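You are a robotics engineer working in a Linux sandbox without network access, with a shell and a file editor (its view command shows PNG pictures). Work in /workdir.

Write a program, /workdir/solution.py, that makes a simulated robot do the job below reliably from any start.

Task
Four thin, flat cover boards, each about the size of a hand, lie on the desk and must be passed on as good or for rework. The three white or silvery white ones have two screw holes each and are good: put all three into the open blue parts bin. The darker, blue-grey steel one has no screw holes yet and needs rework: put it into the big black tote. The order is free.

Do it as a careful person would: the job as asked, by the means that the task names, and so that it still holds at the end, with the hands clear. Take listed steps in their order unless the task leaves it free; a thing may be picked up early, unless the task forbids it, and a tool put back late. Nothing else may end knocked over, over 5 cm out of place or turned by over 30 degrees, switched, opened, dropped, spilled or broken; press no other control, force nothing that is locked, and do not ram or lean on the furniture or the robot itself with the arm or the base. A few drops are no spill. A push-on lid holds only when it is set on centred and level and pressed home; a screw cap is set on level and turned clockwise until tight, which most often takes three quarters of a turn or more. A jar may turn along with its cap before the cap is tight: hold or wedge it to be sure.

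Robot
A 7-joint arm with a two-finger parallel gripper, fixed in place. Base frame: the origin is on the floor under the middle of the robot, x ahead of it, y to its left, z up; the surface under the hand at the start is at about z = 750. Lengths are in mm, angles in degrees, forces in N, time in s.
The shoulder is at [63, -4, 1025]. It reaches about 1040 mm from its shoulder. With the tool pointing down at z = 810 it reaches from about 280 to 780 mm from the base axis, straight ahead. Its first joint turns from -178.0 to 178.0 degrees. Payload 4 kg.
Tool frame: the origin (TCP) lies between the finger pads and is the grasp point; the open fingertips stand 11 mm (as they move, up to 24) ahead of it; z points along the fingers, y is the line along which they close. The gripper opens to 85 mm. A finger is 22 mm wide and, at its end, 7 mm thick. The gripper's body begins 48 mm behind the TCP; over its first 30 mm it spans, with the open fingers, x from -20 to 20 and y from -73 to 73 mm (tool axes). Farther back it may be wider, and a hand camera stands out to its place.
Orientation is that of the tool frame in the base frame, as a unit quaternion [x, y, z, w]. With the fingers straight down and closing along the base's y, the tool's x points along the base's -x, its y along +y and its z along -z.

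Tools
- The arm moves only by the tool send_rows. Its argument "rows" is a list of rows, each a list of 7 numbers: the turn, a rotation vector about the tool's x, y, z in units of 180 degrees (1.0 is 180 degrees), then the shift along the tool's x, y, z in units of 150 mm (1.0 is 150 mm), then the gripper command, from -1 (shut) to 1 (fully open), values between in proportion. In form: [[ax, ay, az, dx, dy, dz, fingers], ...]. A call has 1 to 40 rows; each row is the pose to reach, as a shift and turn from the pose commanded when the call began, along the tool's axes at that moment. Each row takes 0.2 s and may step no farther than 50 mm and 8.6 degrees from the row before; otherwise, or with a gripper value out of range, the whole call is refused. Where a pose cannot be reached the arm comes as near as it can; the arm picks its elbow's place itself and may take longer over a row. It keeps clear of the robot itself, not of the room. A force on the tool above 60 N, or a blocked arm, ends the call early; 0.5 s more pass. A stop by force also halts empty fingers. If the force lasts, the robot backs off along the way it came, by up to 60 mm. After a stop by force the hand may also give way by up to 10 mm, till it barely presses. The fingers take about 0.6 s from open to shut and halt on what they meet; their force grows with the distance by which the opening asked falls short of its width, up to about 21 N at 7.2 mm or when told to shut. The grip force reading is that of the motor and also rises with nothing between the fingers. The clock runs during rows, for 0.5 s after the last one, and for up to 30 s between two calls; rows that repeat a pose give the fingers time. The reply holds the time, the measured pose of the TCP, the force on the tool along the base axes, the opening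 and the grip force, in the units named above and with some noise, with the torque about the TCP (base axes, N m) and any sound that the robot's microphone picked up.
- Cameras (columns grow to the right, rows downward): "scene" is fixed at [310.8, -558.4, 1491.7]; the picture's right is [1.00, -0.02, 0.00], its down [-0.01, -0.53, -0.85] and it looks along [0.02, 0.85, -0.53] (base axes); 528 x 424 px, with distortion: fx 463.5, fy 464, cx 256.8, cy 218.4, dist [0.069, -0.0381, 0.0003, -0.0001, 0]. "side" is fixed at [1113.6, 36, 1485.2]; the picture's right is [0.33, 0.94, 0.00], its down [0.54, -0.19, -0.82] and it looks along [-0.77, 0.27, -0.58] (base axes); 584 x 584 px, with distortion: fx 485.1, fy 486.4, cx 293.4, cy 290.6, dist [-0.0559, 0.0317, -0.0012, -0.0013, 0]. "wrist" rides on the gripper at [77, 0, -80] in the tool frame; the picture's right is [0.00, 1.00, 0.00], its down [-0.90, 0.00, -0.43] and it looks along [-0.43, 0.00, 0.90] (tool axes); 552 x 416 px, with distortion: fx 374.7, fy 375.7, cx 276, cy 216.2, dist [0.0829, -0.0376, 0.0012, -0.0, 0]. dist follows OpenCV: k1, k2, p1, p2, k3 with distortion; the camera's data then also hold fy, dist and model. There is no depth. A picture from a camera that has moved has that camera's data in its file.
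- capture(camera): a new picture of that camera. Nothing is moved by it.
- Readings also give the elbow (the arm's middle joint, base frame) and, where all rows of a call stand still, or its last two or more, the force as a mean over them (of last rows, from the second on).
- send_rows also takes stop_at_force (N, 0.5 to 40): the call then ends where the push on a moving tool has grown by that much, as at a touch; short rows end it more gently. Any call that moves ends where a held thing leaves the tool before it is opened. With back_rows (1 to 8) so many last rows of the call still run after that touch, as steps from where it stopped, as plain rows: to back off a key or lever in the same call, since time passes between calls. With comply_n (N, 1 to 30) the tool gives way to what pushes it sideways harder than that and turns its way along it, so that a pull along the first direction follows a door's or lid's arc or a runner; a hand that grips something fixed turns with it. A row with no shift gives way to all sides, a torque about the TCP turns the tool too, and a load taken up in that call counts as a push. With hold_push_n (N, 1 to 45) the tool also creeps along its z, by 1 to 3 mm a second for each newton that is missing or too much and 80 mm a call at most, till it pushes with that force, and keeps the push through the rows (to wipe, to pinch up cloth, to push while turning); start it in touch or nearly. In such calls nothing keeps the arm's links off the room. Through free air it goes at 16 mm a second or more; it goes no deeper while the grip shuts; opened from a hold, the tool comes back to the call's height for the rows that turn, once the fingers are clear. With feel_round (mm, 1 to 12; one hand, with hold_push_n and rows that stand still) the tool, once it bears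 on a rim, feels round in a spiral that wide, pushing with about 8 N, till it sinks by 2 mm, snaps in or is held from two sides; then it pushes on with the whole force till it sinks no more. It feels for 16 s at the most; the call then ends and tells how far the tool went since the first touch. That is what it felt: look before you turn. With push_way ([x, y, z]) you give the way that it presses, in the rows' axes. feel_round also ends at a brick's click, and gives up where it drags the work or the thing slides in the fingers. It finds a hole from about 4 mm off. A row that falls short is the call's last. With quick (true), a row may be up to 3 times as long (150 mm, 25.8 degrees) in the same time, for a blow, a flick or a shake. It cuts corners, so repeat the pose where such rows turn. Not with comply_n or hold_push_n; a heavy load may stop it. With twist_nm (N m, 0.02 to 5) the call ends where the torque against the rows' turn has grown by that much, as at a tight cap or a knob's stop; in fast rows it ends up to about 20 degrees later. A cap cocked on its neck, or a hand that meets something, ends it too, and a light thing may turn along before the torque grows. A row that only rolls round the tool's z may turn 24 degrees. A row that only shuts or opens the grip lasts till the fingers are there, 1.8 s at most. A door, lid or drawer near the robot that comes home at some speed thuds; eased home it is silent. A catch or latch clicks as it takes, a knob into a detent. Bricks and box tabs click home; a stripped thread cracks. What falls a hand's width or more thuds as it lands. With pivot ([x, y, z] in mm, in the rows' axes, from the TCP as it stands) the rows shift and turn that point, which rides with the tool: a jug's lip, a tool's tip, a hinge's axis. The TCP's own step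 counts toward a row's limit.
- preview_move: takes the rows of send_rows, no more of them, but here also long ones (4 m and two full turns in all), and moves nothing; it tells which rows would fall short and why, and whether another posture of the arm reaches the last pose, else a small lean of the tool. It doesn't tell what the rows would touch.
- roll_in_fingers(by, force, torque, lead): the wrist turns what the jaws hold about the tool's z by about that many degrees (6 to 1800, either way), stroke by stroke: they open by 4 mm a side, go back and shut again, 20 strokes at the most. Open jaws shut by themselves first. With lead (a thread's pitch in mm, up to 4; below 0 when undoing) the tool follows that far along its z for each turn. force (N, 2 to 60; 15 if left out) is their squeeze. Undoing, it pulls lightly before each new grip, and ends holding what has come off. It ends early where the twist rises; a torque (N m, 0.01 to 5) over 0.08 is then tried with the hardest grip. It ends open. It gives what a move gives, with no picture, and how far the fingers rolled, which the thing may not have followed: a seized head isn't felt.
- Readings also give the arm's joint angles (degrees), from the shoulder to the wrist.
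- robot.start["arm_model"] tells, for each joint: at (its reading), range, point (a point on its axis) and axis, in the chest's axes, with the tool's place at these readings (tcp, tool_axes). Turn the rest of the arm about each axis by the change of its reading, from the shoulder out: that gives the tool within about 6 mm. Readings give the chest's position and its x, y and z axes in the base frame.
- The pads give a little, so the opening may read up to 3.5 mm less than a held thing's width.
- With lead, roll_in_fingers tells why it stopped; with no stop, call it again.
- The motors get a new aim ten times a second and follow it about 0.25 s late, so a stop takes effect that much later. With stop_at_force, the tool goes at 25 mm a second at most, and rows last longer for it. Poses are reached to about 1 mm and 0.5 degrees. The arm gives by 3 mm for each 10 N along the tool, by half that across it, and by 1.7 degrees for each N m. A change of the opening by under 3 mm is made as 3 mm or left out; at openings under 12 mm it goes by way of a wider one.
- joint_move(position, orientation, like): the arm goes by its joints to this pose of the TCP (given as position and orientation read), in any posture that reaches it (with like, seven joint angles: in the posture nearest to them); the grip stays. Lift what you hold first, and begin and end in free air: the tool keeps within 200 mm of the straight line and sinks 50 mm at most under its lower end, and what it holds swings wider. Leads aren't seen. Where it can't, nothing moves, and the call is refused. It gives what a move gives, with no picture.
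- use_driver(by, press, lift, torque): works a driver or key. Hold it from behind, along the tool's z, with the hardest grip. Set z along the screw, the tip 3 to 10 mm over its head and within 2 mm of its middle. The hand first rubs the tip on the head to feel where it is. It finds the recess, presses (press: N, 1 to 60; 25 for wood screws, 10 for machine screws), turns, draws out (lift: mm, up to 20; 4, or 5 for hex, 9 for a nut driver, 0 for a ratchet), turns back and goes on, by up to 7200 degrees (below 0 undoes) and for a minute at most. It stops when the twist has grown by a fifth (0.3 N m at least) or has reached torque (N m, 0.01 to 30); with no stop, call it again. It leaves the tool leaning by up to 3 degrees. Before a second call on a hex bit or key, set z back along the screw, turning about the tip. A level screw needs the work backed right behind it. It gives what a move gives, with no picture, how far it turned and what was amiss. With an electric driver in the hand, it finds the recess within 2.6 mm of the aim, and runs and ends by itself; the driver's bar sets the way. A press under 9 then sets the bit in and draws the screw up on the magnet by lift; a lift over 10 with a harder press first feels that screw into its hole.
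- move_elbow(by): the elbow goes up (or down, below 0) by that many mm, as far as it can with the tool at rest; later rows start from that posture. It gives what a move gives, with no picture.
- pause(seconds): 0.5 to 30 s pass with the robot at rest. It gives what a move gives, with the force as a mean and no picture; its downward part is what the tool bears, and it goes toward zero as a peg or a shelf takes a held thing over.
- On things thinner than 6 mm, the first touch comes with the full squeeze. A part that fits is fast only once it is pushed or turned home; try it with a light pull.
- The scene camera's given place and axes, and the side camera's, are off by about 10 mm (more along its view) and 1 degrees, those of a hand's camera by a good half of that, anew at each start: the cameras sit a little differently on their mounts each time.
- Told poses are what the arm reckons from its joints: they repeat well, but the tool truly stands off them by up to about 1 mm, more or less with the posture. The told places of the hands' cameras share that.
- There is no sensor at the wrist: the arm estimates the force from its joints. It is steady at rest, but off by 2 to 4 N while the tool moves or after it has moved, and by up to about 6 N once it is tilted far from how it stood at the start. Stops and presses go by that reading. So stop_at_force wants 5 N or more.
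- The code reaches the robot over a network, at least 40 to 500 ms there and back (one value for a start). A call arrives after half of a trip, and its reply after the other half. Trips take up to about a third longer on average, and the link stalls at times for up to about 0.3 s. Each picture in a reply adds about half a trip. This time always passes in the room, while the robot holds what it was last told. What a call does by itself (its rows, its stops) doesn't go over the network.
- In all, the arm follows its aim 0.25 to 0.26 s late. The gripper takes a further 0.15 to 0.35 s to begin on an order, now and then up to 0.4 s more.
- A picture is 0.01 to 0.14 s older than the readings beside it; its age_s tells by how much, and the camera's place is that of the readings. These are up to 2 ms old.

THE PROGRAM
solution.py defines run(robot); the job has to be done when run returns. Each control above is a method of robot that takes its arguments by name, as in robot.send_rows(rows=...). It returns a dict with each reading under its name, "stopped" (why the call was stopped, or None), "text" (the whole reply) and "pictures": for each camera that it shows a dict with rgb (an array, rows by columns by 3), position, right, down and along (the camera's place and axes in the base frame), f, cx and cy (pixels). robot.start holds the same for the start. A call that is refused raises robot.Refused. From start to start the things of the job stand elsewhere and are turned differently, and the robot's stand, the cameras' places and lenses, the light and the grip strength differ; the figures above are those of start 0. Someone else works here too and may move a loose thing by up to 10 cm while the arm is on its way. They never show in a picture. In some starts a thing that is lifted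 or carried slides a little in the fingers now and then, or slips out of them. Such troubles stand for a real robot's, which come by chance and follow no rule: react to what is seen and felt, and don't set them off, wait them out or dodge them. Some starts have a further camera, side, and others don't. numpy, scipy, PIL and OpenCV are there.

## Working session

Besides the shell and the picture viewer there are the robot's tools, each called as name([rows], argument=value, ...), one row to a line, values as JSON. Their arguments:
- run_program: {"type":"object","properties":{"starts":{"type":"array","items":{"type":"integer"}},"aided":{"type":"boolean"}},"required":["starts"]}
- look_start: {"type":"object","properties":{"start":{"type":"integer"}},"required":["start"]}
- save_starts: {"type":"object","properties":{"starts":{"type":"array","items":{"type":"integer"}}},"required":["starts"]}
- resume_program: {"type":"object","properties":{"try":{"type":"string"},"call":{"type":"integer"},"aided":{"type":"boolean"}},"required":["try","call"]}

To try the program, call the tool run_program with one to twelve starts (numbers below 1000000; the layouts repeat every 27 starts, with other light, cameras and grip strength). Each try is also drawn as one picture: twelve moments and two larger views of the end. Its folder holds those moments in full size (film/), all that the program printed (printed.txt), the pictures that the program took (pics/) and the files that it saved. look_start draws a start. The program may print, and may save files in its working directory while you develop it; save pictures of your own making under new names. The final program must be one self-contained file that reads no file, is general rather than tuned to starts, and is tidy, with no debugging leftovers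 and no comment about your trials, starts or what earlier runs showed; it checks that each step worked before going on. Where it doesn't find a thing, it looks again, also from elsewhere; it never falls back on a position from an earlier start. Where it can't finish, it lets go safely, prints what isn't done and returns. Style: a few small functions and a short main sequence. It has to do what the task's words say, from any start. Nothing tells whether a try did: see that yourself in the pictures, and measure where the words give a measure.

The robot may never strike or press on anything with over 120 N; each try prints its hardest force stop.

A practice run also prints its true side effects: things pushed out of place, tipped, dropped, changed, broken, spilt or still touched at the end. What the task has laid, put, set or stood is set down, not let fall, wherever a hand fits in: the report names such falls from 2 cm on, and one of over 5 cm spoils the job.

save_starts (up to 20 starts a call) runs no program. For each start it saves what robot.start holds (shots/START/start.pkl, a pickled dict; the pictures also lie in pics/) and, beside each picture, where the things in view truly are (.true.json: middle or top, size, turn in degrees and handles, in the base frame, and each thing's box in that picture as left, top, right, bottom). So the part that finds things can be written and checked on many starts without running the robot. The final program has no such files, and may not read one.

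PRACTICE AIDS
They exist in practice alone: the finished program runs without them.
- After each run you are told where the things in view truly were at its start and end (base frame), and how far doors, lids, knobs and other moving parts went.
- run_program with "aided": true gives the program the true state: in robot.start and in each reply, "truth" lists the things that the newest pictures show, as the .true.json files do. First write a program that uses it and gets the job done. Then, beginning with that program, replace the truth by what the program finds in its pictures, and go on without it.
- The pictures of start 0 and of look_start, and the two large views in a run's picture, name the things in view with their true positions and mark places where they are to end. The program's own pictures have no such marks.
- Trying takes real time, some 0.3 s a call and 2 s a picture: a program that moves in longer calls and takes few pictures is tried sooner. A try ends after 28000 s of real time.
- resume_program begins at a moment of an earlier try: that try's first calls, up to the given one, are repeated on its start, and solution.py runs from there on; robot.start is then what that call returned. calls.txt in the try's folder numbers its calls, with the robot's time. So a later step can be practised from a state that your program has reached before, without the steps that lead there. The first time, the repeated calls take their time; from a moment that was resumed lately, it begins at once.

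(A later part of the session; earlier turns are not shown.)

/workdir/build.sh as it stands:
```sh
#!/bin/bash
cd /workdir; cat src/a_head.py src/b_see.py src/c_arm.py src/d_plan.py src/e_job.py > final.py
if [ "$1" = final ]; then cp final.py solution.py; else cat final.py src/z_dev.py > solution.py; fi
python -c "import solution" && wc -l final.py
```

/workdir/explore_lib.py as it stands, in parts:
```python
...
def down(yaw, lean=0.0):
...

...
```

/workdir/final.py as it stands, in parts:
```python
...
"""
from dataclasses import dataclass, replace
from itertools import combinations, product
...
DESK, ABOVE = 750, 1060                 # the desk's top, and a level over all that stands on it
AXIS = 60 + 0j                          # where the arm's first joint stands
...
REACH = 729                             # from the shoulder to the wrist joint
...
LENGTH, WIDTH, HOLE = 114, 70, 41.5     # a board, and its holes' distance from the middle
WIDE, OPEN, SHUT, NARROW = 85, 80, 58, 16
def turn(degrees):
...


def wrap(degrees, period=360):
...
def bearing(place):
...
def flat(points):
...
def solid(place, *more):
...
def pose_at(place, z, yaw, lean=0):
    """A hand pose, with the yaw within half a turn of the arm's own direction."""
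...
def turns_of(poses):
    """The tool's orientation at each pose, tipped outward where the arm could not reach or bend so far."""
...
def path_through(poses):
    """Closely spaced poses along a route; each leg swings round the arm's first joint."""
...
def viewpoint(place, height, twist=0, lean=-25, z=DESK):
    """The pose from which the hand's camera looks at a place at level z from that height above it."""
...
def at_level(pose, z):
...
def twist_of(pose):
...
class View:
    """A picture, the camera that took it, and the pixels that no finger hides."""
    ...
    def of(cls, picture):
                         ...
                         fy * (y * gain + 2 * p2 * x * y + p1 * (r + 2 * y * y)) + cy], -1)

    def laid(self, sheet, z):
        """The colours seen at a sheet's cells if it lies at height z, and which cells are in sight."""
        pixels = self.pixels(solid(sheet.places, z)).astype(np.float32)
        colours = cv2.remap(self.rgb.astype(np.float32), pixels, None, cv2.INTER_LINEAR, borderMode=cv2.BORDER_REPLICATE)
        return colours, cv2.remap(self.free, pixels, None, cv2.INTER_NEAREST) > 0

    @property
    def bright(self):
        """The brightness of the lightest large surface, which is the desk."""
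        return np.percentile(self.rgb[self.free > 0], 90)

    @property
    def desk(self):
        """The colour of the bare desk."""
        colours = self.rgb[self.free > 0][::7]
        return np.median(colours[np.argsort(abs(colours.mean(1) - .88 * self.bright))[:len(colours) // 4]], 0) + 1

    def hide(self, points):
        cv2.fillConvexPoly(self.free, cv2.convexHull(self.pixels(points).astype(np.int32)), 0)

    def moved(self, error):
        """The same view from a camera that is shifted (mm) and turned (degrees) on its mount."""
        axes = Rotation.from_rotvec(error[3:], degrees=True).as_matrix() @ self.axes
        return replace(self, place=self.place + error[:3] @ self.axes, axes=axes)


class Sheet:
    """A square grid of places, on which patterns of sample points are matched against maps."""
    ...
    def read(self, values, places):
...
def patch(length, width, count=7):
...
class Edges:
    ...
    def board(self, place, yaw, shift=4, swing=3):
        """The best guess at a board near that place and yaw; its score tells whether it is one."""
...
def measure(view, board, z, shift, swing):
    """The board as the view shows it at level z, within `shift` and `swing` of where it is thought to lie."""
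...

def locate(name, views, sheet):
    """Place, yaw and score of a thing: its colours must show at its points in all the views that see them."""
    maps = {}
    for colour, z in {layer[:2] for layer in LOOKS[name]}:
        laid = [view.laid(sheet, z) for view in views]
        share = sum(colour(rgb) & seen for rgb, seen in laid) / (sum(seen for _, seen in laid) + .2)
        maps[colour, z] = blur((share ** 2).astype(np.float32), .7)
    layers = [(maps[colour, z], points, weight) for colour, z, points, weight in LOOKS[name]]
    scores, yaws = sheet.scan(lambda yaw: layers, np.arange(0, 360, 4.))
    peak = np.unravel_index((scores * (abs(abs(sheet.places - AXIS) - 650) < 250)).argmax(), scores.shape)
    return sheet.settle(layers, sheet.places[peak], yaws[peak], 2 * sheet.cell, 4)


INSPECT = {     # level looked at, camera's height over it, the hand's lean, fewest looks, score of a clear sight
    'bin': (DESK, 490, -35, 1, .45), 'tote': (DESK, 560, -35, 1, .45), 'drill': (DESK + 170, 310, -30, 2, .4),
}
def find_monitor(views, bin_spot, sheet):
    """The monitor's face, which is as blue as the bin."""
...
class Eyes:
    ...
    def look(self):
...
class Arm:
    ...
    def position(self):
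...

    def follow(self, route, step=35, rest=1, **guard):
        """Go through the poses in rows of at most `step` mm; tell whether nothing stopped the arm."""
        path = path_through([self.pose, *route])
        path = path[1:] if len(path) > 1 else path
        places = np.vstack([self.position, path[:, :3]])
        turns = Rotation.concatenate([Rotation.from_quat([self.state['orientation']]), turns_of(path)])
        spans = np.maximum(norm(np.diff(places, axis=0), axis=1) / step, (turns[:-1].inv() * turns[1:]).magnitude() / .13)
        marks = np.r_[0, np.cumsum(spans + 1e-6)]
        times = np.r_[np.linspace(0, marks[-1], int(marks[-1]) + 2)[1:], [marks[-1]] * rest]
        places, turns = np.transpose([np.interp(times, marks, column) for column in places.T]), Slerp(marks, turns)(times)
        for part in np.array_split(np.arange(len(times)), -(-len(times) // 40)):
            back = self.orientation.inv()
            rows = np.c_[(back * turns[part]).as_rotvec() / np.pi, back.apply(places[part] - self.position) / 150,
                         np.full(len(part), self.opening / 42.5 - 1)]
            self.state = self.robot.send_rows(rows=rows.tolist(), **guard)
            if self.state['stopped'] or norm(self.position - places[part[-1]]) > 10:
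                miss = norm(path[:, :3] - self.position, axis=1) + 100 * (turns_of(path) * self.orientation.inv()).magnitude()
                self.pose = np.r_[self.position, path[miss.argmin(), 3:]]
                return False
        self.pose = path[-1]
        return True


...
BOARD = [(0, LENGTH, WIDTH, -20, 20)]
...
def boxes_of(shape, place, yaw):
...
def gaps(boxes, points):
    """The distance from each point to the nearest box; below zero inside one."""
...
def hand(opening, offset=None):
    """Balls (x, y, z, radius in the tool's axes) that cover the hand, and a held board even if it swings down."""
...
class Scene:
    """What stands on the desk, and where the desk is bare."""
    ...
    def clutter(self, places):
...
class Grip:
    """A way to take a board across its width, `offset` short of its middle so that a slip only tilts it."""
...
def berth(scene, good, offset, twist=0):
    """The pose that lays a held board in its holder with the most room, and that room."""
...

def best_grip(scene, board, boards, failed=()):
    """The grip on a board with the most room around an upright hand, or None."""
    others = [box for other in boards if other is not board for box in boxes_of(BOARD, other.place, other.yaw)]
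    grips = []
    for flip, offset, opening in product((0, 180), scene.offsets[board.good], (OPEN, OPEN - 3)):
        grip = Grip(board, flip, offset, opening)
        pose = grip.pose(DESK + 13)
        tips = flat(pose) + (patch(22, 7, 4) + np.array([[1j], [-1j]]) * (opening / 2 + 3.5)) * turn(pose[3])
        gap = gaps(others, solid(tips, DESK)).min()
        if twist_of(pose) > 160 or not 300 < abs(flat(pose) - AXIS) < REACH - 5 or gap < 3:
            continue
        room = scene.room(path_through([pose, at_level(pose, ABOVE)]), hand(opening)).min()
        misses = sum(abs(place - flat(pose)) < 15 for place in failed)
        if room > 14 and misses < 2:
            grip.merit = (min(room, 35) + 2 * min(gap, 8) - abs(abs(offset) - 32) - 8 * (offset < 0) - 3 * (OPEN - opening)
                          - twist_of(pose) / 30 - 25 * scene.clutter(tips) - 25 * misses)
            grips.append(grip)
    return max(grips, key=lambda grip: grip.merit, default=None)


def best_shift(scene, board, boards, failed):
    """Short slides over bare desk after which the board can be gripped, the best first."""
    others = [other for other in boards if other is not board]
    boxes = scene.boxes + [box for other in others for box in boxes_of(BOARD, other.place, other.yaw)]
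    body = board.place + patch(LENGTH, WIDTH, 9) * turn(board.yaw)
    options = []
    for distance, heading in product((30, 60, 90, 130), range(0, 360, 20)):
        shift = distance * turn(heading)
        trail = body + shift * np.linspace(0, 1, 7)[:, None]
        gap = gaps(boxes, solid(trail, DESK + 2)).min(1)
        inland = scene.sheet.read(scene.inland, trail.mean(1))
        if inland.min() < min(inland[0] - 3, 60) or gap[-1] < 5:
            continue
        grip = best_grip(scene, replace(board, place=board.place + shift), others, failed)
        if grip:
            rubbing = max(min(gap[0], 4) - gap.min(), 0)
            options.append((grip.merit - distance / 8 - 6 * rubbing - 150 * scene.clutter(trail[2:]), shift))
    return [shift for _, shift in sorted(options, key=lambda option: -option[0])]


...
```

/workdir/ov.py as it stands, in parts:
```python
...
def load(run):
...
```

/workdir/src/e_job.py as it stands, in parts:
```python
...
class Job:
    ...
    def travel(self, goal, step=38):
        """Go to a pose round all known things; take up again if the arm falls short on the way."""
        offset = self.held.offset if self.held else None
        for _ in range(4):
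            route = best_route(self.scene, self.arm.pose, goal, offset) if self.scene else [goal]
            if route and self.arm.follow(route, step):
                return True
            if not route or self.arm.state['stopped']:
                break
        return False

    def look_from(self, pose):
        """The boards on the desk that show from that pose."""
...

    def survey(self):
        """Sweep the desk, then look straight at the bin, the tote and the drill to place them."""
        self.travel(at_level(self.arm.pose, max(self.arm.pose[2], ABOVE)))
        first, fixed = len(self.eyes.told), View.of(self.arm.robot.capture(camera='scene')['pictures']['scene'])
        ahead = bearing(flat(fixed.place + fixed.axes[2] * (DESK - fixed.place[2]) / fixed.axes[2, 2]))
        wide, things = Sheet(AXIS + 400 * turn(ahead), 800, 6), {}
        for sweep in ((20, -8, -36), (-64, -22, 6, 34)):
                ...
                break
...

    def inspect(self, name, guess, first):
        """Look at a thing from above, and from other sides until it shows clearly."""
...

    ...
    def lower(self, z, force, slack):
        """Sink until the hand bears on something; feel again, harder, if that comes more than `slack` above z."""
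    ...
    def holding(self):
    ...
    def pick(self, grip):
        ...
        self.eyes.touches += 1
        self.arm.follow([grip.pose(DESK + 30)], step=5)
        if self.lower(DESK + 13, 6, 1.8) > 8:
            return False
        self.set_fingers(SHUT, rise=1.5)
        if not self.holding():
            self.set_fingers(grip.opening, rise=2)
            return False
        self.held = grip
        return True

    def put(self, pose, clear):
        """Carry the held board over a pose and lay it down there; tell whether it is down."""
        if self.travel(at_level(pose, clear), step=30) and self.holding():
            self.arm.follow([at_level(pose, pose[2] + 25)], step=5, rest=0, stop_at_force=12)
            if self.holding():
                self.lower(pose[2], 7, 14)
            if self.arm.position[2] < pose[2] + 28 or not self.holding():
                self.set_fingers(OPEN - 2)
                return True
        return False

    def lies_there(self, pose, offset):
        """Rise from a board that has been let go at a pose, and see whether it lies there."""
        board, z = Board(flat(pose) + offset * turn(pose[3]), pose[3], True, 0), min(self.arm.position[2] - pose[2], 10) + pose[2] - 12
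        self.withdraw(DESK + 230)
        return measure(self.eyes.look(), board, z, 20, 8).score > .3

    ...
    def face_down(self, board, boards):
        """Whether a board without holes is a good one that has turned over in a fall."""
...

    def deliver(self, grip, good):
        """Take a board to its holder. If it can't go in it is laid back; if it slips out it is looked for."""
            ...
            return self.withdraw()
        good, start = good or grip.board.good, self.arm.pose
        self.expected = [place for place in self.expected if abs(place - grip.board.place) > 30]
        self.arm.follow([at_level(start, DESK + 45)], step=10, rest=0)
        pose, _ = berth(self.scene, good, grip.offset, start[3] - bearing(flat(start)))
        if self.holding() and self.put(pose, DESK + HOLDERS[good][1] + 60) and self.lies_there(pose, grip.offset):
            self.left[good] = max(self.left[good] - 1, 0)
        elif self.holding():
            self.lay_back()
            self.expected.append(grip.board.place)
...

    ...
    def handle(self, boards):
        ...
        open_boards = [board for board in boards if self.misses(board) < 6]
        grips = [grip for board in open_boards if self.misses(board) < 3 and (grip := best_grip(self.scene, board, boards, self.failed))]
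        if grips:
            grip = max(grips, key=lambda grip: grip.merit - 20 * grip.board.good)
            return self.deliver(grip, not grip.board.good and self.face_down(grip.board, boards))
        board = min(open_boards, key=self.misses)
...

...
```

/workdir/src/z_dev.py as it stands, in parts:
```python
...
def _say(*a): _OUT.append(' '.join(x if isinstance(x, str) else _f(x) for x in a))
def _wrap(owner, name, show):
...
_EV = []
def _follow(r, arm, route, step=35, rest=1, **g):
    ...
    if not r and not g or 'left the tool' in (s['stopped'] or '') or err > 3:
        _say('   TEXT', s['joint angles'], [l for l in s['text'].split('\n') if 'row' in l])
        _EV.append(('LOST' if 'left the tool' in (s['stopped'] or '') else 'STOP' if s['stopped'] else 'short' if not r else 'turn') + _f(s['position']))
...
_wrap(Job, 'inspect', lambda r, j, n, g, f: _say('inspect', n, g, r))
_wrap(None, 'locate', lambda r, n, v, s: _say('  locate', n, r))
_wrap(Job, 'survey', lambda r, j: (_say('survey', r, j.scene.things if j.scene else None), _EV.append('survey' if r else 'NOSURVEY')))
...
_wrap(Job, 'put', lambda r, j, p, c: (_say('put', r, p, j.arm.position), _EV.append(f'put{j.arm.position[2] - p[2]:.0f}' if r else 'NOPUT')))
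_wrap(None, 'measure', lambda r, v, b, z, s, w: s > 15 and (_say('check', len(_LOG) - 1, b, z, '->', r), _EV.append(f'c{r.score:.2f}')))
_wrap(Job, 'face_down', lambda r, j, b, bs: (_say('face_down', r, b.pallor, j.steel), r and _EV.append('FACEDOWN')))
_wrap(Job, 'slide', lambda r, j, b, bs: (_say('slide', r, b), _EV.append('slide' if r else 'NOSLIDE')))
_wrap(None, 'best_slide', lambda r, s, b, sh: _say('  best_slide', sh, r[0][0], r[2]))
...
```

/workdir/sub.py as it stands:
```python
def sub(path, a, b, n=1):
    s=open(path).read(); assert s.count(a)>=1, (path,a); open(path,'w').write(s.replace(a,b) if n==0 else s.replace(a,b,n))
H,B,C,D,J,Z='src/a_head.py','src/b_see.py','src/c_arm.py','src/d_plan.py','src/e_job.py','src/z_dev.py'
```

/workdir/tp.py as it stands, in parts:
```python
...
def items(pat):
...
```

```bash
cd /workdir && ls runs | tr '\n' ' ' | cut -c1-900; echo; for d in runs/00[3-9]_start{12,21,48}; do [ -d $d ] && { echo "== $d $(grep -c . $d/printed.txt)"; head -c 700 $d/printed.txt; }; done
```

```text
003_start21 004_start21 005_start21 006_start21 007_start12 007_start13 007_start16 007_start20 007_start48 007_start7 008_start48 009_start12 009_start21 009_start48 010_start13 010_start14 010_start15 010_start17 010_start18 010_start21 010_start22 010_start26 010_start3 010_start6 011_start7 012_start7 013_start13 013_start17 013_start18 013_start22 013_start3 013_start8 014_start7 014_start8 015_start21 015_start7 015_start8 016_start110 016_start111 016_start121 016_start123 016_start125 016_start134 017_start125 018_start0 019_start135 019_start136 019_start139 019_start140 019_start141 019_start144 019_start146 019_start147 

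== runs/007_start12 30
shot s1
shot s2
shot s3
shot x
steel blank plate 0 touch 763.1 w 69.9 37.0 [-0.5, 0.9, 2.9] t 19.0
shot x
   kept; rel [  0.7   0.8 -14.9] 0 69.9 [-0.6, -1.6, -2.6]
   set 766.7
shot x
shot x
steel blank plate 1 touch 765.5 w 0.0 26.6 [1.1, -0.1, 13.2] t 46.5
LOST going to [489. 531. 800.]
  > 47.6 [486.5, 527.9, 788.3] F [-1.6, -1.1, 0.7] w 0.0 29.2 J [53, 66, 6, 42, -5, 73, 86] stopped in row 2: the held thing left the tool; the commanded pose is now the measured one ['stopped in row 2: the held thing left the tool; the commanded pose is now the measured one']
shot x
shot x
steel blank plate 2 touch 763.3 w 69.9 37.5 [-1.1, -1.6, 2.9] t 59.0
LOST going to [520. 546. 800.]
  > 60.8 [519.6, == runs/009_start12 14
steel blank plate 32 touch 762.9 w 69.9 36.9 t 11.9
     34,16/0 34,17/2 34,16/2 33,17/2 20,44/44 21,44/44 21,44/44 21,45/44 21,44/44 21,45/44 kept
     set 776.0 0 37.7
steel blank plate 20 touch 763.4 w 69.9 36.8 t 48.9
     20,16/0 19,15/0 20,15/0 20,15/0 20,15/0 20,15/0 19,15/0 20,15/0 20,15/0 19,17/3 kept
     set 776.0 0 39.2
steel blank plate 32 touch 801.3 w 0.0 29.8 t 95.6
      LOST
blank cover plate 32 touch 764.9 w 70.3 36.5 t 110.3
     31,14/1 31,15/0 31,14/0 31,15/0 31,14/0 31,14/0 31,14/0 31,14/0 31,14/0 31,14/0 kept
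     set 767.0 0 70.3
blank cover plate 20 touch 764.5 w 69.9 36.9 t 149.4
     19,14/0 20,15/0 20,15/0 20,14/0 20,14/0 20,15/0 19,15/0 19,15/0 19,15/0 19,15/0 k== runs/003_start21 8
<class 'list'> [{'name': 'blank cover plate', 'centre': [287.0, 289.0, 752.0], 'size': [70.0, 114.0, 5.0], 'yaw': -63.0, 'tilt': 0, 'foot_top_z': [750.0, 755.0]}, {'name': 'cover plates bin', 'centre': [689.0, 195.0, 795.0], 'size': [190.0, 250.0, 90.0], 'yaw': -135.0, 'tilt': 0, 'foot_top_z': [750.0, 840.0]}, {'name': 'steel blank plate', 'centre': [390.0, 436.0, 751.0], 'size': [114.0, 70.0, 3.0], 'yaw': 110.0, 'tilt': 0, 'foot_top_z': [750.0, 753.0]}, {'name': 'black storage tote', 'centre': [39.0, 668.0, 835.0], 'size': [336.0, 252.0, 170.0], 'yaw': -132.0, 'tilt': 0, 'foot_top_z': [750.0, 920.0]}, {'name': 'blank cover plate', 'centre': [530.0, 368.0, 752.0], 'size': [70.0, 114.0, 5.0],== runs/004_start21 61
  > 1.6 [349.9, 251.5, 1110.2] F [-0.5, 1.1, 0.3] w 85.1 0.1 J [47, 10, 8, 84, -1, 86, 141]  
shot s1
  > 3.7 [547.4, 138.0, 1100.3] F [-0.1, 0.1, -0.3] w 85.1 0.0 J [24, 27, 15, 61, -7, 92, 170]  
shot bin
  > 5.9 [420.7, 280.4, 998.9] F [-0.3, 0.3, 0.5] w 85.1 0.0 J [52, 23, 20, 88, -8, 71, 104]  
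shot s2
  > 8.0 [399.1, 259.5, 799.8] F [-0.6, 1.4, 0.8] w 85.1 0.1 J [48, 36, 16, 110, -16, 36, 114]  
width 85
  > 9.6 [399.0, 259.8, 800.0] F [-0.5, 1.3, 0.7] w 85.1 0.0 J [48, 36, 16, 110, -16, 36, 114]  ['mean force: [-0.51, 1.28, 0.7]']
  > 10.6 [399.0, 258.6, 778.1] F [-1.0, 1.4, 0.4] w 85.1 0.0 J [47, 39, 15, 110, -17, 33, 114]  
  > 13.4 [399.3, 258.7, 761.0] F [-1.4, 0.6, 2.4] w 85.1 0.== runs/005_start21 41
  > 51.1 [390.2, 436.8, 766.6] F [-2.8, 0.1, 3.8] w 70.0 28.7 J [64, 51, 20, 85, -21, 48, 73]  ['mean force: [-2.86, -0.1, 3.95]']
  > 52.7 [390.2, 436.8, 766.6] F [-2.7, 0.0, 4.1] w 70.0 28.8 J [64, 51, 20, 85, -21, 48, 73]  ['mean force: [-2.8, -0.05, 3.95]']
  > 53.6 [390.2, 436.8, 766.7] F [-1.0, 0.8, 0.3] w 70.0 28.6 J [64, 51, 20, 85, -21, 48, 73]  
shot l0
[([390.0, 436.0, 752.0], 0, [750.0, 753.0])]
  > 54.8 [390.2, 436.6, 767.9] F [-1.1, 0.4, -2.1] w 70.0 28.6 J [64, 51, 20, 85, -21, 48, 73]  
shot l1
[([390.0, 436.0, 753.0], 0, [751.0, 754.0])]
  > 56.0 [390.3, 436.6, 770.2] F [-0.9, 0.0, -2.0] w 70.0 28.5 J [64, 50, 20, 85, -20, 48, 73]  
shot l2
[([390.0, 436.0, 755.0], 0, [754.0== runs/006_start21 59
  > 53.1 [390.3, 436.5, 795.0] F [-0.9, 0.6, -1.0] w 0.0 23.3 J [64, 48, 20, 84, -19, 51, 72]  ['mean force: [-0.96, 0.56, -1.05]']
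  > 55.3 [390.3, 436.4, 794.9] F [-1.0, 0.5, -1.0] w 80.5 0.0 J [64, 48, 20, 84, -19, 51, 72]  ['mean force: [-0.98, 0.56, -1.02]']
  > 56.3 [390.3, 436.2, 774.9] F [-0.2, 0.8, -0.1] w 80.5 0.1 J [64, 50, 19, 85, -20, 49, 72]  
  > 58.8 [389.8, 436.2, 762.8] F [-1.3, -0.7, 0.9] w 80.5 0.9 J [63, 51, 19, 85, -20, 47, 72] stopped in row 10: the force on the tool changed by as much as was asked; the commanded pose now lies on the row's line, as far along as the tool got ["stopped in row 10: the force on the tool changed by as much as was asked; the commanded pose n== runs/009_start21 9
steel blank plate 32 touch 765.8 w 70.0 28.7 t 10.4
     32,15/0 32,15/0 32,15/0 32,15/0 31,16/0 32,15/0 32,16/0 31,17/2 17,47/48 18,47/48 kept
     set 775.2 0 43.2
steel blank plate 20 touch 763.6 w 70.0 28.9 t 46.6
     19,16/0 19,17/3 20,88/0 LOST
steel blank plate 32 touch 767.5 w 0.0 19.3 t 62.6
      LOST
blank cover plate 32 touch 762.8 w 70.0 28.1 t 74.9
     32,17/4 32,17/4 32,18/4 80,86/2 LOST
== runs/007_start48 29
shot s1
shot s2
shot s3
shot x
steel blank plate 0 touch 762.9 w 69.9 29.7 [0.0, -0.6, 2.9] t 18.7
LOST going to [390. 436. 880.]
  > 21.4 [389.8, 435.4, 879.6] F [0.1, 0.1, -0.2] w 0.0 3.1 J [47, 41, -10, 79, 8, 61, 52] stopped in row 4: the held thing left the tool; the commanded pose is now the measured one ['stopped in row 4: the held thing left the tool; the commanded pose is now the measured one']
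shot x
shot x
steel blank plate 1 touch 762.9 w 69.9 29.9 [1.1, 0.8, 2.2] t 32.2
LOST going to [258. 400. 830.]
  > 37.4 [306.4, 396.2, 829.9] F [-0.3, -0.2, -0.1] w 18.5 1.6 J [50, 37, -12, 100, 10, 44, 41] stopped in row 3: the held thing left the tool; the commanded pose is now the measure== runs/008_start48 18
at edge [358.0, 145.0, 751.0] 0 [356.65981284 145.50252532   0.        ]
  > 27.2 [334.4, 123.9, 738.4] F [-0.5, -1.4, 0.4] w 69.5 29.5 J [27, 37, 3, 134, -12, 8, 33]  ['mean force: [-0.61, -0.75, 0.73]']
    31.2 rel [ 31.9  -0.2 -13.7] tilt 1 69.5 
    32.9 rel [ 32.2   0.6 -10.2] tilt 4 69.5 
    34.7 rel [ 31.5   0.1 -11.5] tilt 3 69.5 
    36.5 rel [ 32.8  -0.  -10.5] tilt 4 69.5 
    38.2 rel [ 31.4  -0.  -10.9] tilt 4 69.5 
    40.0 rel [ 32.3   0.3 -10.6] tilt 3 69.5 
    41.8 rel [ 31.8  -0.7 -11. ] tilt 3 69.5 
    43.5 rel [ 32.4   0.3 -10.1] tilt 4 69.5 
    45.3 rel [ 32.1  -0.3 -10.9] tilt 4 69.5 
    47.1 rel [ 32.   -0.6 -11. ] tilt 4 69.5 
    48.8 rel [31.6  0.4 -7.2] tilt == runs/009_start48 14
steel blank plate 32 touch 762.9 w 69.9 30.1 t 11.4
     31,15/0 31,15/0 32,14/0 31,15/0 31,15/0 31,15/1 31,15/0 31,16/2 31,16/2 31,17/2 kept
     set 766.9 0 69.9
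steel blank plate 20 touch 765.9 w 69.9 29.7 t 49.6
     19,15/0 19,15/0 19,17/5 9,37/48 9,37/48 9,36/48 9,37/48 9,37/48 9,37/48 9,36/48 kept
     set 774.0 0 48.7
steel blank plate 32 touch 764.2 w 69.9 29.8 t 88.5
     32,14/0 31,18/4 31,18/4 32,19/5 32,18/5 31,18/5 31,19/5 31,18/5 31,18/5 31,19/5 kept
     set 777.1 0 8.4
blank cover plate 32 touch 763.2 w 69.9 29.9 t 132.3
     31,14/0 31,14/0 31,14/0 32,14/1 31,14/0 31,14/1 31,14/0 32,14/0 31,14/0 31,15/0 kept
     set 766.6 0 69.9
blank cover plate 20 touch 763.1 w 69.9 29.5
```

```bash
cd /workdir && cut -c1-170 runs/008_start48/printed.txt | tail -7; for d in runs/009_start{12,21,48}; do tail -n +7 $d/printed.txt | cut -c1-120; done; for d in runs/007_start*; do echo $d $(grep -o -E "kept|^LOST" $d/printed.txt | tr '\n' ' '); done; grep -v "^shot\|  > " runs/007_start48/printed.txt | cut -c1-90
```

```text
    47.1 rel [ 32.   -0.6 -11. ] tilt 4 69.5 
    48.8 rel [31.6  0.4 -7.2] tilt 8 69.5 
    50.6 rel [31.6 -0.1 -7.7] tilt 8 69.5 
    52.4 rel [31.4  0.1 -8. ] tilt 8 69.5 
    54.1 rel [32.   0.2 -7.4] tilt 8 69.5 
    55.9 rel [32.3 -0.4 -7.5] tilt 8 69.5 
    57.7 rel [32.5 -0.1 -7.9] tilt 8 69.5 
steel blank plate 32 touch 801.3 w 0.0 29.8 t 95.6
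      LOST
blank cover plate 32 touch 764.9 w 70.3 36.5 t 110.3
     31,14/1 31,15/0 31,14/0 31,15/0 31,14/0 31,14/0 31,14/0 31,14/0 31,14/0 31,14/0 kept
     set 767.0 0 70.3
blank cover plate 20 touch 764.5 w 69.9 36.9 t 149.4
     19,14/0 20,15/0 20,15/0 20,14/0 20,14/0 20,15/0 19,15/0 19,15/0 19,15/0 19,15/0 kept
     set 781.7 0 58.8
      LOST
blank cover plate 32 touch 762.8 w 70.0 28.1 t 74.9
     32,17/4 32,17/4 32,18/4 80,86/2 LOST
steel blank plate 32 touch 764.2 w 69.9 29.8 t 88.5
     32,14/0 31,18/4 31,18/4 32,19/5 32,18/5 31,18/5 31,19/5 31,18/5 31,18/5 31,19/5 kept
     set 777.1 0 8.4
blank cover plate 32 touch 763.2 w 69.9 29.9 t 132.3
     31,14/0 31,14/0 31,14/0 32,14/1 31,14/0 31,14/1 31,14/0 32,14/0 31,14/0 31,15/0 kept
     set 766.6 0 69.9
blank cover plate 20 touch 763.1 w 69.9 29.5 t 171.6
     21,14/0 21,14/0 21,15/2 21,17/5 21,17/5 21,18/8 21,18/8 21,18/8 -4,85/2 LOST
runs/007_start12 kept LOST LOST kept LOST
runs/007_start13 kept LOST kept kept kept kept
runs/007_start16 kept kept kept kept kept kept
runs/007_start20 kept kept kept LOST kept kept
runs/007_start48 LOST LOST LOST kept LOST
runs/007_start7 kept kept kept kept kept kept
steel blank plate 0 touch 762.9 w 69.9 29.7 [0.0, -0.6, 2.9] t 18.7
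LOST going to [390. 436. 880.]
steel blank plate 1 touch 762.9 w 69.9 29.9 [1.1, 0.8, 2.2] t 32.2
LOST going to [258. 400. 830.]
steel blank plate 2 touch 762.7 w 69.9 29.6 [-2.0, 1.4, 3.4] t 48.7
LOST going to [347. 392. 880.]
blank cover plate 0 touch 762.7 w 69.9 29.6 [0.2, -0.8, 3.5] t 64.8
   kept; rel [ -1.5   0.  -14.5] 0 69.9 [0.9, -0.1, -0.3]
   set 766.8
blank cover plate 1 touch 763.1 w 69.9 29.9 [-0.6, -1.0, 4.6] t 92.5
LOST going to [413. 386. 830.]
```

```bash
cd /workdir && awk '/^put True/{c++} c==1' runs/019_start141/trace.txt | grep -E "locate|inspect|survey|^look" | head -22 | cut -c1-100; grep -B5 "LOST\|left the tool" runs/019_start136/trace.txt | grep -v TEXT | tail -19 | cut -c1-105 | grep -E " go |pick" | head -9; grep -h "^check" runs/019_start1{36,46}/trace.txt | cut -c1-100
```

```text
look 11 [] [-0.44 4.9 0.89 -0.18 0.23 -0.12]
look 12 [w(567,419,38 s1.21) w(349,439,67 s1.18) s(431,583,35 s0.66)] [-0.41 4.9 0.92 -0.18 0.24 -0.
look 13 [w(467,310,47 s1.30) w(567,419,38 s1.20) s(431,580,35 s0.76)] [-0.44 4.9 0.91 -0.17 0.23 -0.
  locate drill [(615,163) 199 0.26]
look 14 [w(567,420,38 s1.19)] [-0.49 4.9 0.94 -0.18 0.23 -0.10]
  locate drill [(617,163) 139 0.39]
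look 15 [w(567,419,38 s1.19) w(467,310,47 s1.09)] [-0.53 5.3 0.87 -0.23 0.22 -0.10]
  locate drill [(617,162) 139 0.44]
inspect drill [(615,163) 199 0.26] drill[(617,162) 139]
  locate bin [(741,311) 136 0.45]
look 16 [] [-0.53 5.3 0.87 -0.23 0.22 -0.10]
  locate bin [(728,297) 135 0.60]
inspect bin [(741,311) 136 0.45] bin[(728,297) 135]
  locate tote [(-489,60) 89 0.33]
look 17 [] [-0.53 5.3 0.87 -0.23 0.22 -0.10]
  locate tote [(-376,360) 134 0.08]
inspect tote [(-489,60) 89 0.33] 
look 18 [] [-0.53 5.3 0.87 -0.23 0.22 -0.10]
look 19 [w(468,309,47 s1.29) w(567,418,38 s1.21) w(350,439,67 s1.18) s(431,582,35 s0.60)] [-0.58 5.1
look 20 [s(430,582,35 s0.72)] [-0.58 5.1 0.90 -0.21 0.21 -0.11]
look 21 [] [-0.58 5.1 0.90 -0.21 0.21 -0.11]
  locate tote [(-489,60) 89 0.31]
   go 1 [324 486 795 44 0.00] -> [323 486 792] [-0.80 2.2 -4.7] 70 38 85 
   go 4 [14.8 761 980 -42 0.00] -> [15.1 762 981] [-1.60 3.6 -1.80] 70 38 91 
   go 1 [14.8 761 798 -42 0.00] -> [15.2 761 798] [-0.40 3.1 -3.4] 70 38 99 
   go 1 [14.8 761 766 -42 0.00] -> [14.8 761 782] [-0.70 2.9 -1.80] 58 0.00 101 stopped in row 5: the hel
   go 1 [307 372 780 135 0.00] -> [306 372 780] [1.10 3.1 -1.40] 80 0.10 196 
   go 1 [307 372 756 135 0.00] -> [307 373 763] [0.00 2.4 1.40] 80 0.40 198 stopped in row 8: the force o
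   go 1 [307 373 764 135 0.00] -> [307 374 766] [0.00 2.5 2.1] 70 38 200 
pick True grip(w(284,395,135 s0.87) f0 o32 w80 m48)
   go 1 [307 373 795 135 0.00] -> [307 372 793] [2.4 4.2 -2.3] 58 0.00 202 stopped in row 3: the held thi
check 14 w(39,740,-42 s0.00) 770 -> s(47,745,-44 s0.92)
check 18 w(692,264,-45 s0.00) 758 -> s(682,278,-45 s0.22)
check 22 w(692,264,-45 s0.00) 764 -> w(696,265,-45 s1.21)
check 37 w(692,264,135 s0.00) 768 -> w(693,264,135 s0.88)
check 20 w(31,746,139 s0.00) 761 -> s(33,747,138 s0.87)
check 24 w(692,265,-45 s0.00) 759 -> w(695,265,-46 s1.26)
check 28 w(713,244,135 s0.00) 762 -> w(715,243,134 s1.15)
check 33 w(692,265,135 s0.00) 768 -> s(703,256,135 s0.26)
```

```bash
cd /workdir && python - <<'E'
import pickle,numpy as np
print(sorted((int(s['joint angles'][2]),int(s['joint angles'][1])) for s in [pickle.load(open(f'/workdir/shots/{i}/start.pkl','rb')) for i in range(40)]))
from sub import *
# arm
sub(C,'''    def follow(self''','''    @property
    def askew(self):
        """Whether the elbow has swung so far aside that the first joint may run into its end."""
        return abs(self.state['joint angles'][2]) > 45

    def straighten(self):
        """Draw the hand in, high over the desk, and go by the joints into the posture with the elbow up."""
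        ahead = bearing(flat(self.pose))
        pose = pose_at(AXIS + 380 * turn(ahead), ABOVE + 90, self.pose[3])
        self.follow([at_level(self.pose, pose[2]), pose])
        for twist in (0, (pose[3] - ahead).clip(-160, 160)):
            pose[3] = ahead + twist
            with suppress(self.robot.Refused):
                self.state = self.robot.joint_move(position=pose[:3].tolist(), orientation=turns_of(pose).as_quat()[0].tolist(),
                                                   like=[ahead, 10, 0, 75, 0, 95, twist])
                self.pose = pose
                break

    def follow(self''')
sub(H,"from dataclasses","from contextlib import suppress\nfrom dataclasses")
sub(J,"""        for _ in range(4):
            route =""","""        for _ in range(4):
            if self.arm.askew and not self.held and self.arm.pose[2] > ABOVE - 20:
                self.arm.straighten()
            route =""")
# survey
sub(B,"def locate(name, views, sheet):","def locate(name, views, sheet, allowed=True):")
sub(B,"(scores * (abs(abs(sheet.places - AXIS) - 650) < 250)).argmax()","(scores * allowed * (abs(abs(sheet.places - AXIS) - 650) < 250)).argmax()")
s=open(J).read()
i,j=s.index("    def survey(self)"),s.index("    def inspect(self")
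s=s[:i]+'''    def discover(self):
        """Sweep the part of the desk that the fixed camera faces, and find the bin, the tote and the drill."""
        fixed = View.of(self.arm.robot.capture(camera='scene')['pictures']['scene'])
        ahead = bearing(flat(fixed.place + fixed.axes[2] * (DESK - fixed.place[2]) / fixed.axes[2, 2]))
        wide, things = Sheet(AXIS + 400 * turn(ahead), 800, 6), {}
        allowed = {name: abs(wrap(bearing(wide.places) - ahead)) < 80 for name in INSPECT}
        for sweep in ((20, -8, -36), (-64, -22, 6, 34), (48, -50)):
            for swing in sweep:
                self.look_from(viewpoint(AXIS + 600 * turn(ahead + swing), 470, lean=-35))
            for name in [name for name in INSPECT if name not in things]:
                guess = locate(name, [fixed] + self.eyes.views, wide, allowed[name])
                things.update(self.inspect(name, guess, 0))
                allowed[name] &= abs(wide.places - guess[0]) > 30
            if len(things) == len(INSPECT):
                break
        return things

    def survey(self):
        """Map the desk; a second survey looks again at the things that are already known."""
        self.travel(at_level(self.arm.pose, max(self.arm.pose[2], ABOVE)))
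        first = len(self.eyes.told)
        things = {name: self.scene.things[name] for name in INSPECT if name in self.scene.things} if self.scene else self.discover()
        if 'bin' not in things or 'tote' not in things:
            return False
        for name in things if self.scene else ():
            things.update(self.inspect(name, (*things[name], 1), first))
        middle = .6 * things['bin'][0] + .4 * things['tote'][0]
        self.expected = [board.place for board in self.look_from(viewpoint(middle - 60 * turn(bearing(middle)), 470, 120, -10))]
        views = self.eyes.views
        things = {name: locate(name, views[first:], Sheet(place, 260, 3))[:2] for name, (place, _) in things.items()}
        things.update(find_monitor(views, things['bin'], Sheet(middle, 600, 5)))
        self.scene = Scene(things, views)
        return True

'''+s[j:]
open(J,'w').write(s)
sub(B,"""    'bin': (DESK, 490, -35, 1, .45), 'tote': (DESK, 560, -35, 1, .45), 'drill': (DESK + 170, 310, -30, 2, .4),""",
"""    'drill': (DESK + 170, 310, -30, 2, .4), 'bin': (DESK, 490, -35, 1, .45), 'tote': (DESK, 560, -35, 1, .45),""")
# check
sub(J,"        return measure(self.eyes.look(), board, z, 20, 8).score > .3","        view = self.eyes.look()\n        return any(measure(view, board, z, shift, 6).score > .35 for shift in (5, 12, 30))")
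sub(Z,"s > 15 and (","z != DESK + 4 and (")
# trestle
s=open(D).read()
i,j=s.index("def best_grip("),s.index("def best_shift(")
s=s[:i]+'''def comfort(scene, pose, opening, others):
    """How well an upright hand fits at a pose on the desk among the other boards; None if it doesn't."""
    tips = flat(pose) + (patch(22, 7, 4) + np.array([[1j], [-1j]]) * (opening / 2 + 3.5)) * turn(pose[3])
    gap = gaps([box for other in others for box in boxes_of(BOARD, other.place, other.yaw)], solid(tips, DESK)).min()
    if twist_of(pose) > 160 or not 300 < abs(flat(pose) - AXIS) < REACH - 5 or gap < 3:
        return None
    room = scene.room(path_through([pose, at_level(pose, ABOVE)]), hand(opening)).min()
    return min(room, 35) + 2 * min(gap, 8) - twist_of(pose) / 30 - 25 * scene.clutter(tips) if room > 14 else None


def best_grip(scene, board, boards, failed=()):
    """The grip on a board with the most room around an upright hand, or None."""
    others, grips = [other for other in boards if other is not board], []
    for flip, offset, opening in product((0, 180), scene.offsets[board.good], (OPEN, OPEN - 3)):
        grip = Grip(board, flip, offset, opening)
        pose = grip.pose(DESK + 13)
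        fit, misses = comfort(scene, pose, opening, others), sum(abs(place - flat(pose)) < 15 for place in failed)
        if fit is not None and misses < 2:
            grip.merit = fit - abs(abs(offset) - 32) - 8 * (offset < 0) - 3 * (OPEN - opening) - 25 * misses
            grips.append(grip)
    return max(grips, key=lambda grip: grip.merit, default=None)


def best_trestle(scene, grip, others):
    """The pose that lays a held board on another one with the fingers just beside that, or None."""
    start, options = grip.pose(DESK), []
    for under, side in product(others, range(0, 360, 90)):
        place = under.place + ((WIDTH if side % 180 else LENGTH) / 2 + 18) * turn(under.yaw + side)
        pose = pose_at(place, DESK + 21, under.yaw + side + 180 * (grip.offset > 0))
        body = place + (grip.offset + patch(LENGTH, WIDTH)) * turn(pose[3])
        fit = comfort(scene, pose, OPEN, others)
        if fit is not None and under.good and gaps(scene.boxes, solid(body, DESK + 8)).min() > 10:
            brink = (60 - scene.sheet.read(scene.inland, body).min()).clip(0)
            options.append((fit - abs(place - flat(start)) / 15 - abs(pose[3] - start[3]) / 12 - 60 * scene.clutter(body) - brink / 2, pose))
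    return max(options, key=lambda option: option[0])[1] if options else None


'''+s[j:]
open(D,'w').write(s)
sub(J,'''        self.arm.follow([grip.pose(DESK + 30)], step=5)
        if self.lower''','''        self.arm.follow([grip.pose(DESK + 30)], step=5)
        return self.pinch(grip)

    def pinch(self, grip):
        """Sink the open fingers to the desk, shut them and lift the board a little."""
        if self.lower''')
sub(J,'''        self.held = grip
        return True
''','''        self.held = grip
        self.arm.follow([at_level(self.arm.pose, DESK + 45)], step=10, rest=0)
        return True

    def deepen(self, grip, others):
        """The thin board sits only in the very fingertips: rest it on another board and take it again, deeper."""
        pose = best_trestle(self.scene, grip, others)
        if pose is not None and self.holding() and self.put(pose, DESK + 46):
            self.pinch(grip)

    def tip_over(self, pose):
        """A board that has swung down stands on its end; draw the hand back over that end so that it lies down."""
        way, z = np.sign(self.held.offset) * solid(turn(pose[3]), 0, 0, 0), self.arm.position[2]
        arc = [at_level(pose + ahead * way, z + rise) for ahead, rise in ((0, 8), (35, 8), (35, 0), (5, -6), (-20, -22))]
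        self.arm.follow([*arc, at_level(pose, pose[2] + 25)], step=4, stop_at_force=25)
''')
sub(J,'''            if self.holding():
                self.lower(pose[2], 7, 14)
''','''            if self.holding() and 70 < self.arm.position[2] - pose[2] < 115:
                self.tip_over(pose)
            if self.holding():
                self.lower(pose[2], 7, 14)
''')
sub(J,"def deliver(self, grip, good):","def deliver(self, grip, good, others):")
sub(J,'''        self.arm.follow([at_level(start, DESK + 45)], step=10, rest=0)
        pose, _ = berth(self.scene, good, grip.offset, start[3] - bearing(flat(start)))
''','''        if not good:
            self.deepen(grip, others)
        pose, _ = berth(self.scene, good, grip.offset, self.arm.pose[3] - bearing(flat(self.arm.pose)))
''')
sub(J,"good, start = good or grip.board.good, self.arm.pose","good = good or grip.board.good")
sub(J,"max(self.left[good] - 1, 0)\n","max(self.left[good] - 1, 0)\n            self.failed.clear()\n")
sub(J,'''        grips = [grip for board in open_boards''','''        if len(boards) == 2:    # the last good board stays as a rest for the steel one
            open_boards = [board for board in open_boards if not board.good] or open_boards
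        grips = [grip for board in open_boards''')
sub(J,'''            return self.deliver(grip, not grip.board.good and self.face_down(grip.board, boards))''',
'''            others = [board for board in boards if board is not grip.board]
            return self.deliver(grip, not grip.board.good and self.face_down(grip.board, others), others)''')
sub(Z,"_wrap(Job, 'slide'","_wrap(Arm, 'straighten', lambda r, a: (_say('straighten', a.state['joint angles']), _EV.append('straight')))\n_wrap(Job, 'tip_over', lambda r, j, p: _EV.append('TIP'))\n_wrap(None, 'best_trestle', lambda r, *a: (_say('trestle', r), _EV.append('NOTRESTLE' if r is None else 'trestle')))\n_wrap(Job, 'slide'")
sub(Z,"lambda r, n, v, s: _say('  locate'","lambda r, n, *a: _say('  locate'")
E
./build.sh; sed -n 25,45p runs/019_start141/calls.txt | tr '\n' ';'
```

```text
[(-73, 25), (-73, 26), (-69, 20), (-48, 11), (-39, 13), (-34, 16), (-31, 9), (-31, 10), (-29, 12), (-21, 17), (-16, 21), (-15, 10), (-11, 9), (-8, 9), (-5, 2), (-3, 13), (0, 3), (0, 3), (0, 3), (0, 3), (0, 3), (0, 4), (0, 5), (0, 5), (0, 5), (0, 7), (0, 7), (0, 7), (0, 8), (0, 10), (0, 14), (0, 15), (1, 5), (1, 5), (2, 4), (2, 6), (69, -28), (69, -26), (71, -25), (72, -24)]
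974 final.py
25 63.0 s send_rows;26 65.2 s send_rows;27 67.0 s send_rows;28 68.4 s send_rows;29 74.5 s send_rows;30 80.2 s send_rows;31 81.6 s send_rows;32 83.3 s send_rows;33 85.3 s send_rows;34 91.8 s send_rows;35 93.4 s send_rows;36 94.8 s send_rows;37 97.9 s send_rows;38 100.3 s send_rows;39 102.1 s send_rows;40 103.5 s send_rows;41 105.9 s send_rows;42 107.0 s send_rows;43 107.3 s capture;44 111.5 s send_rows;45 111.7 s capture;
```

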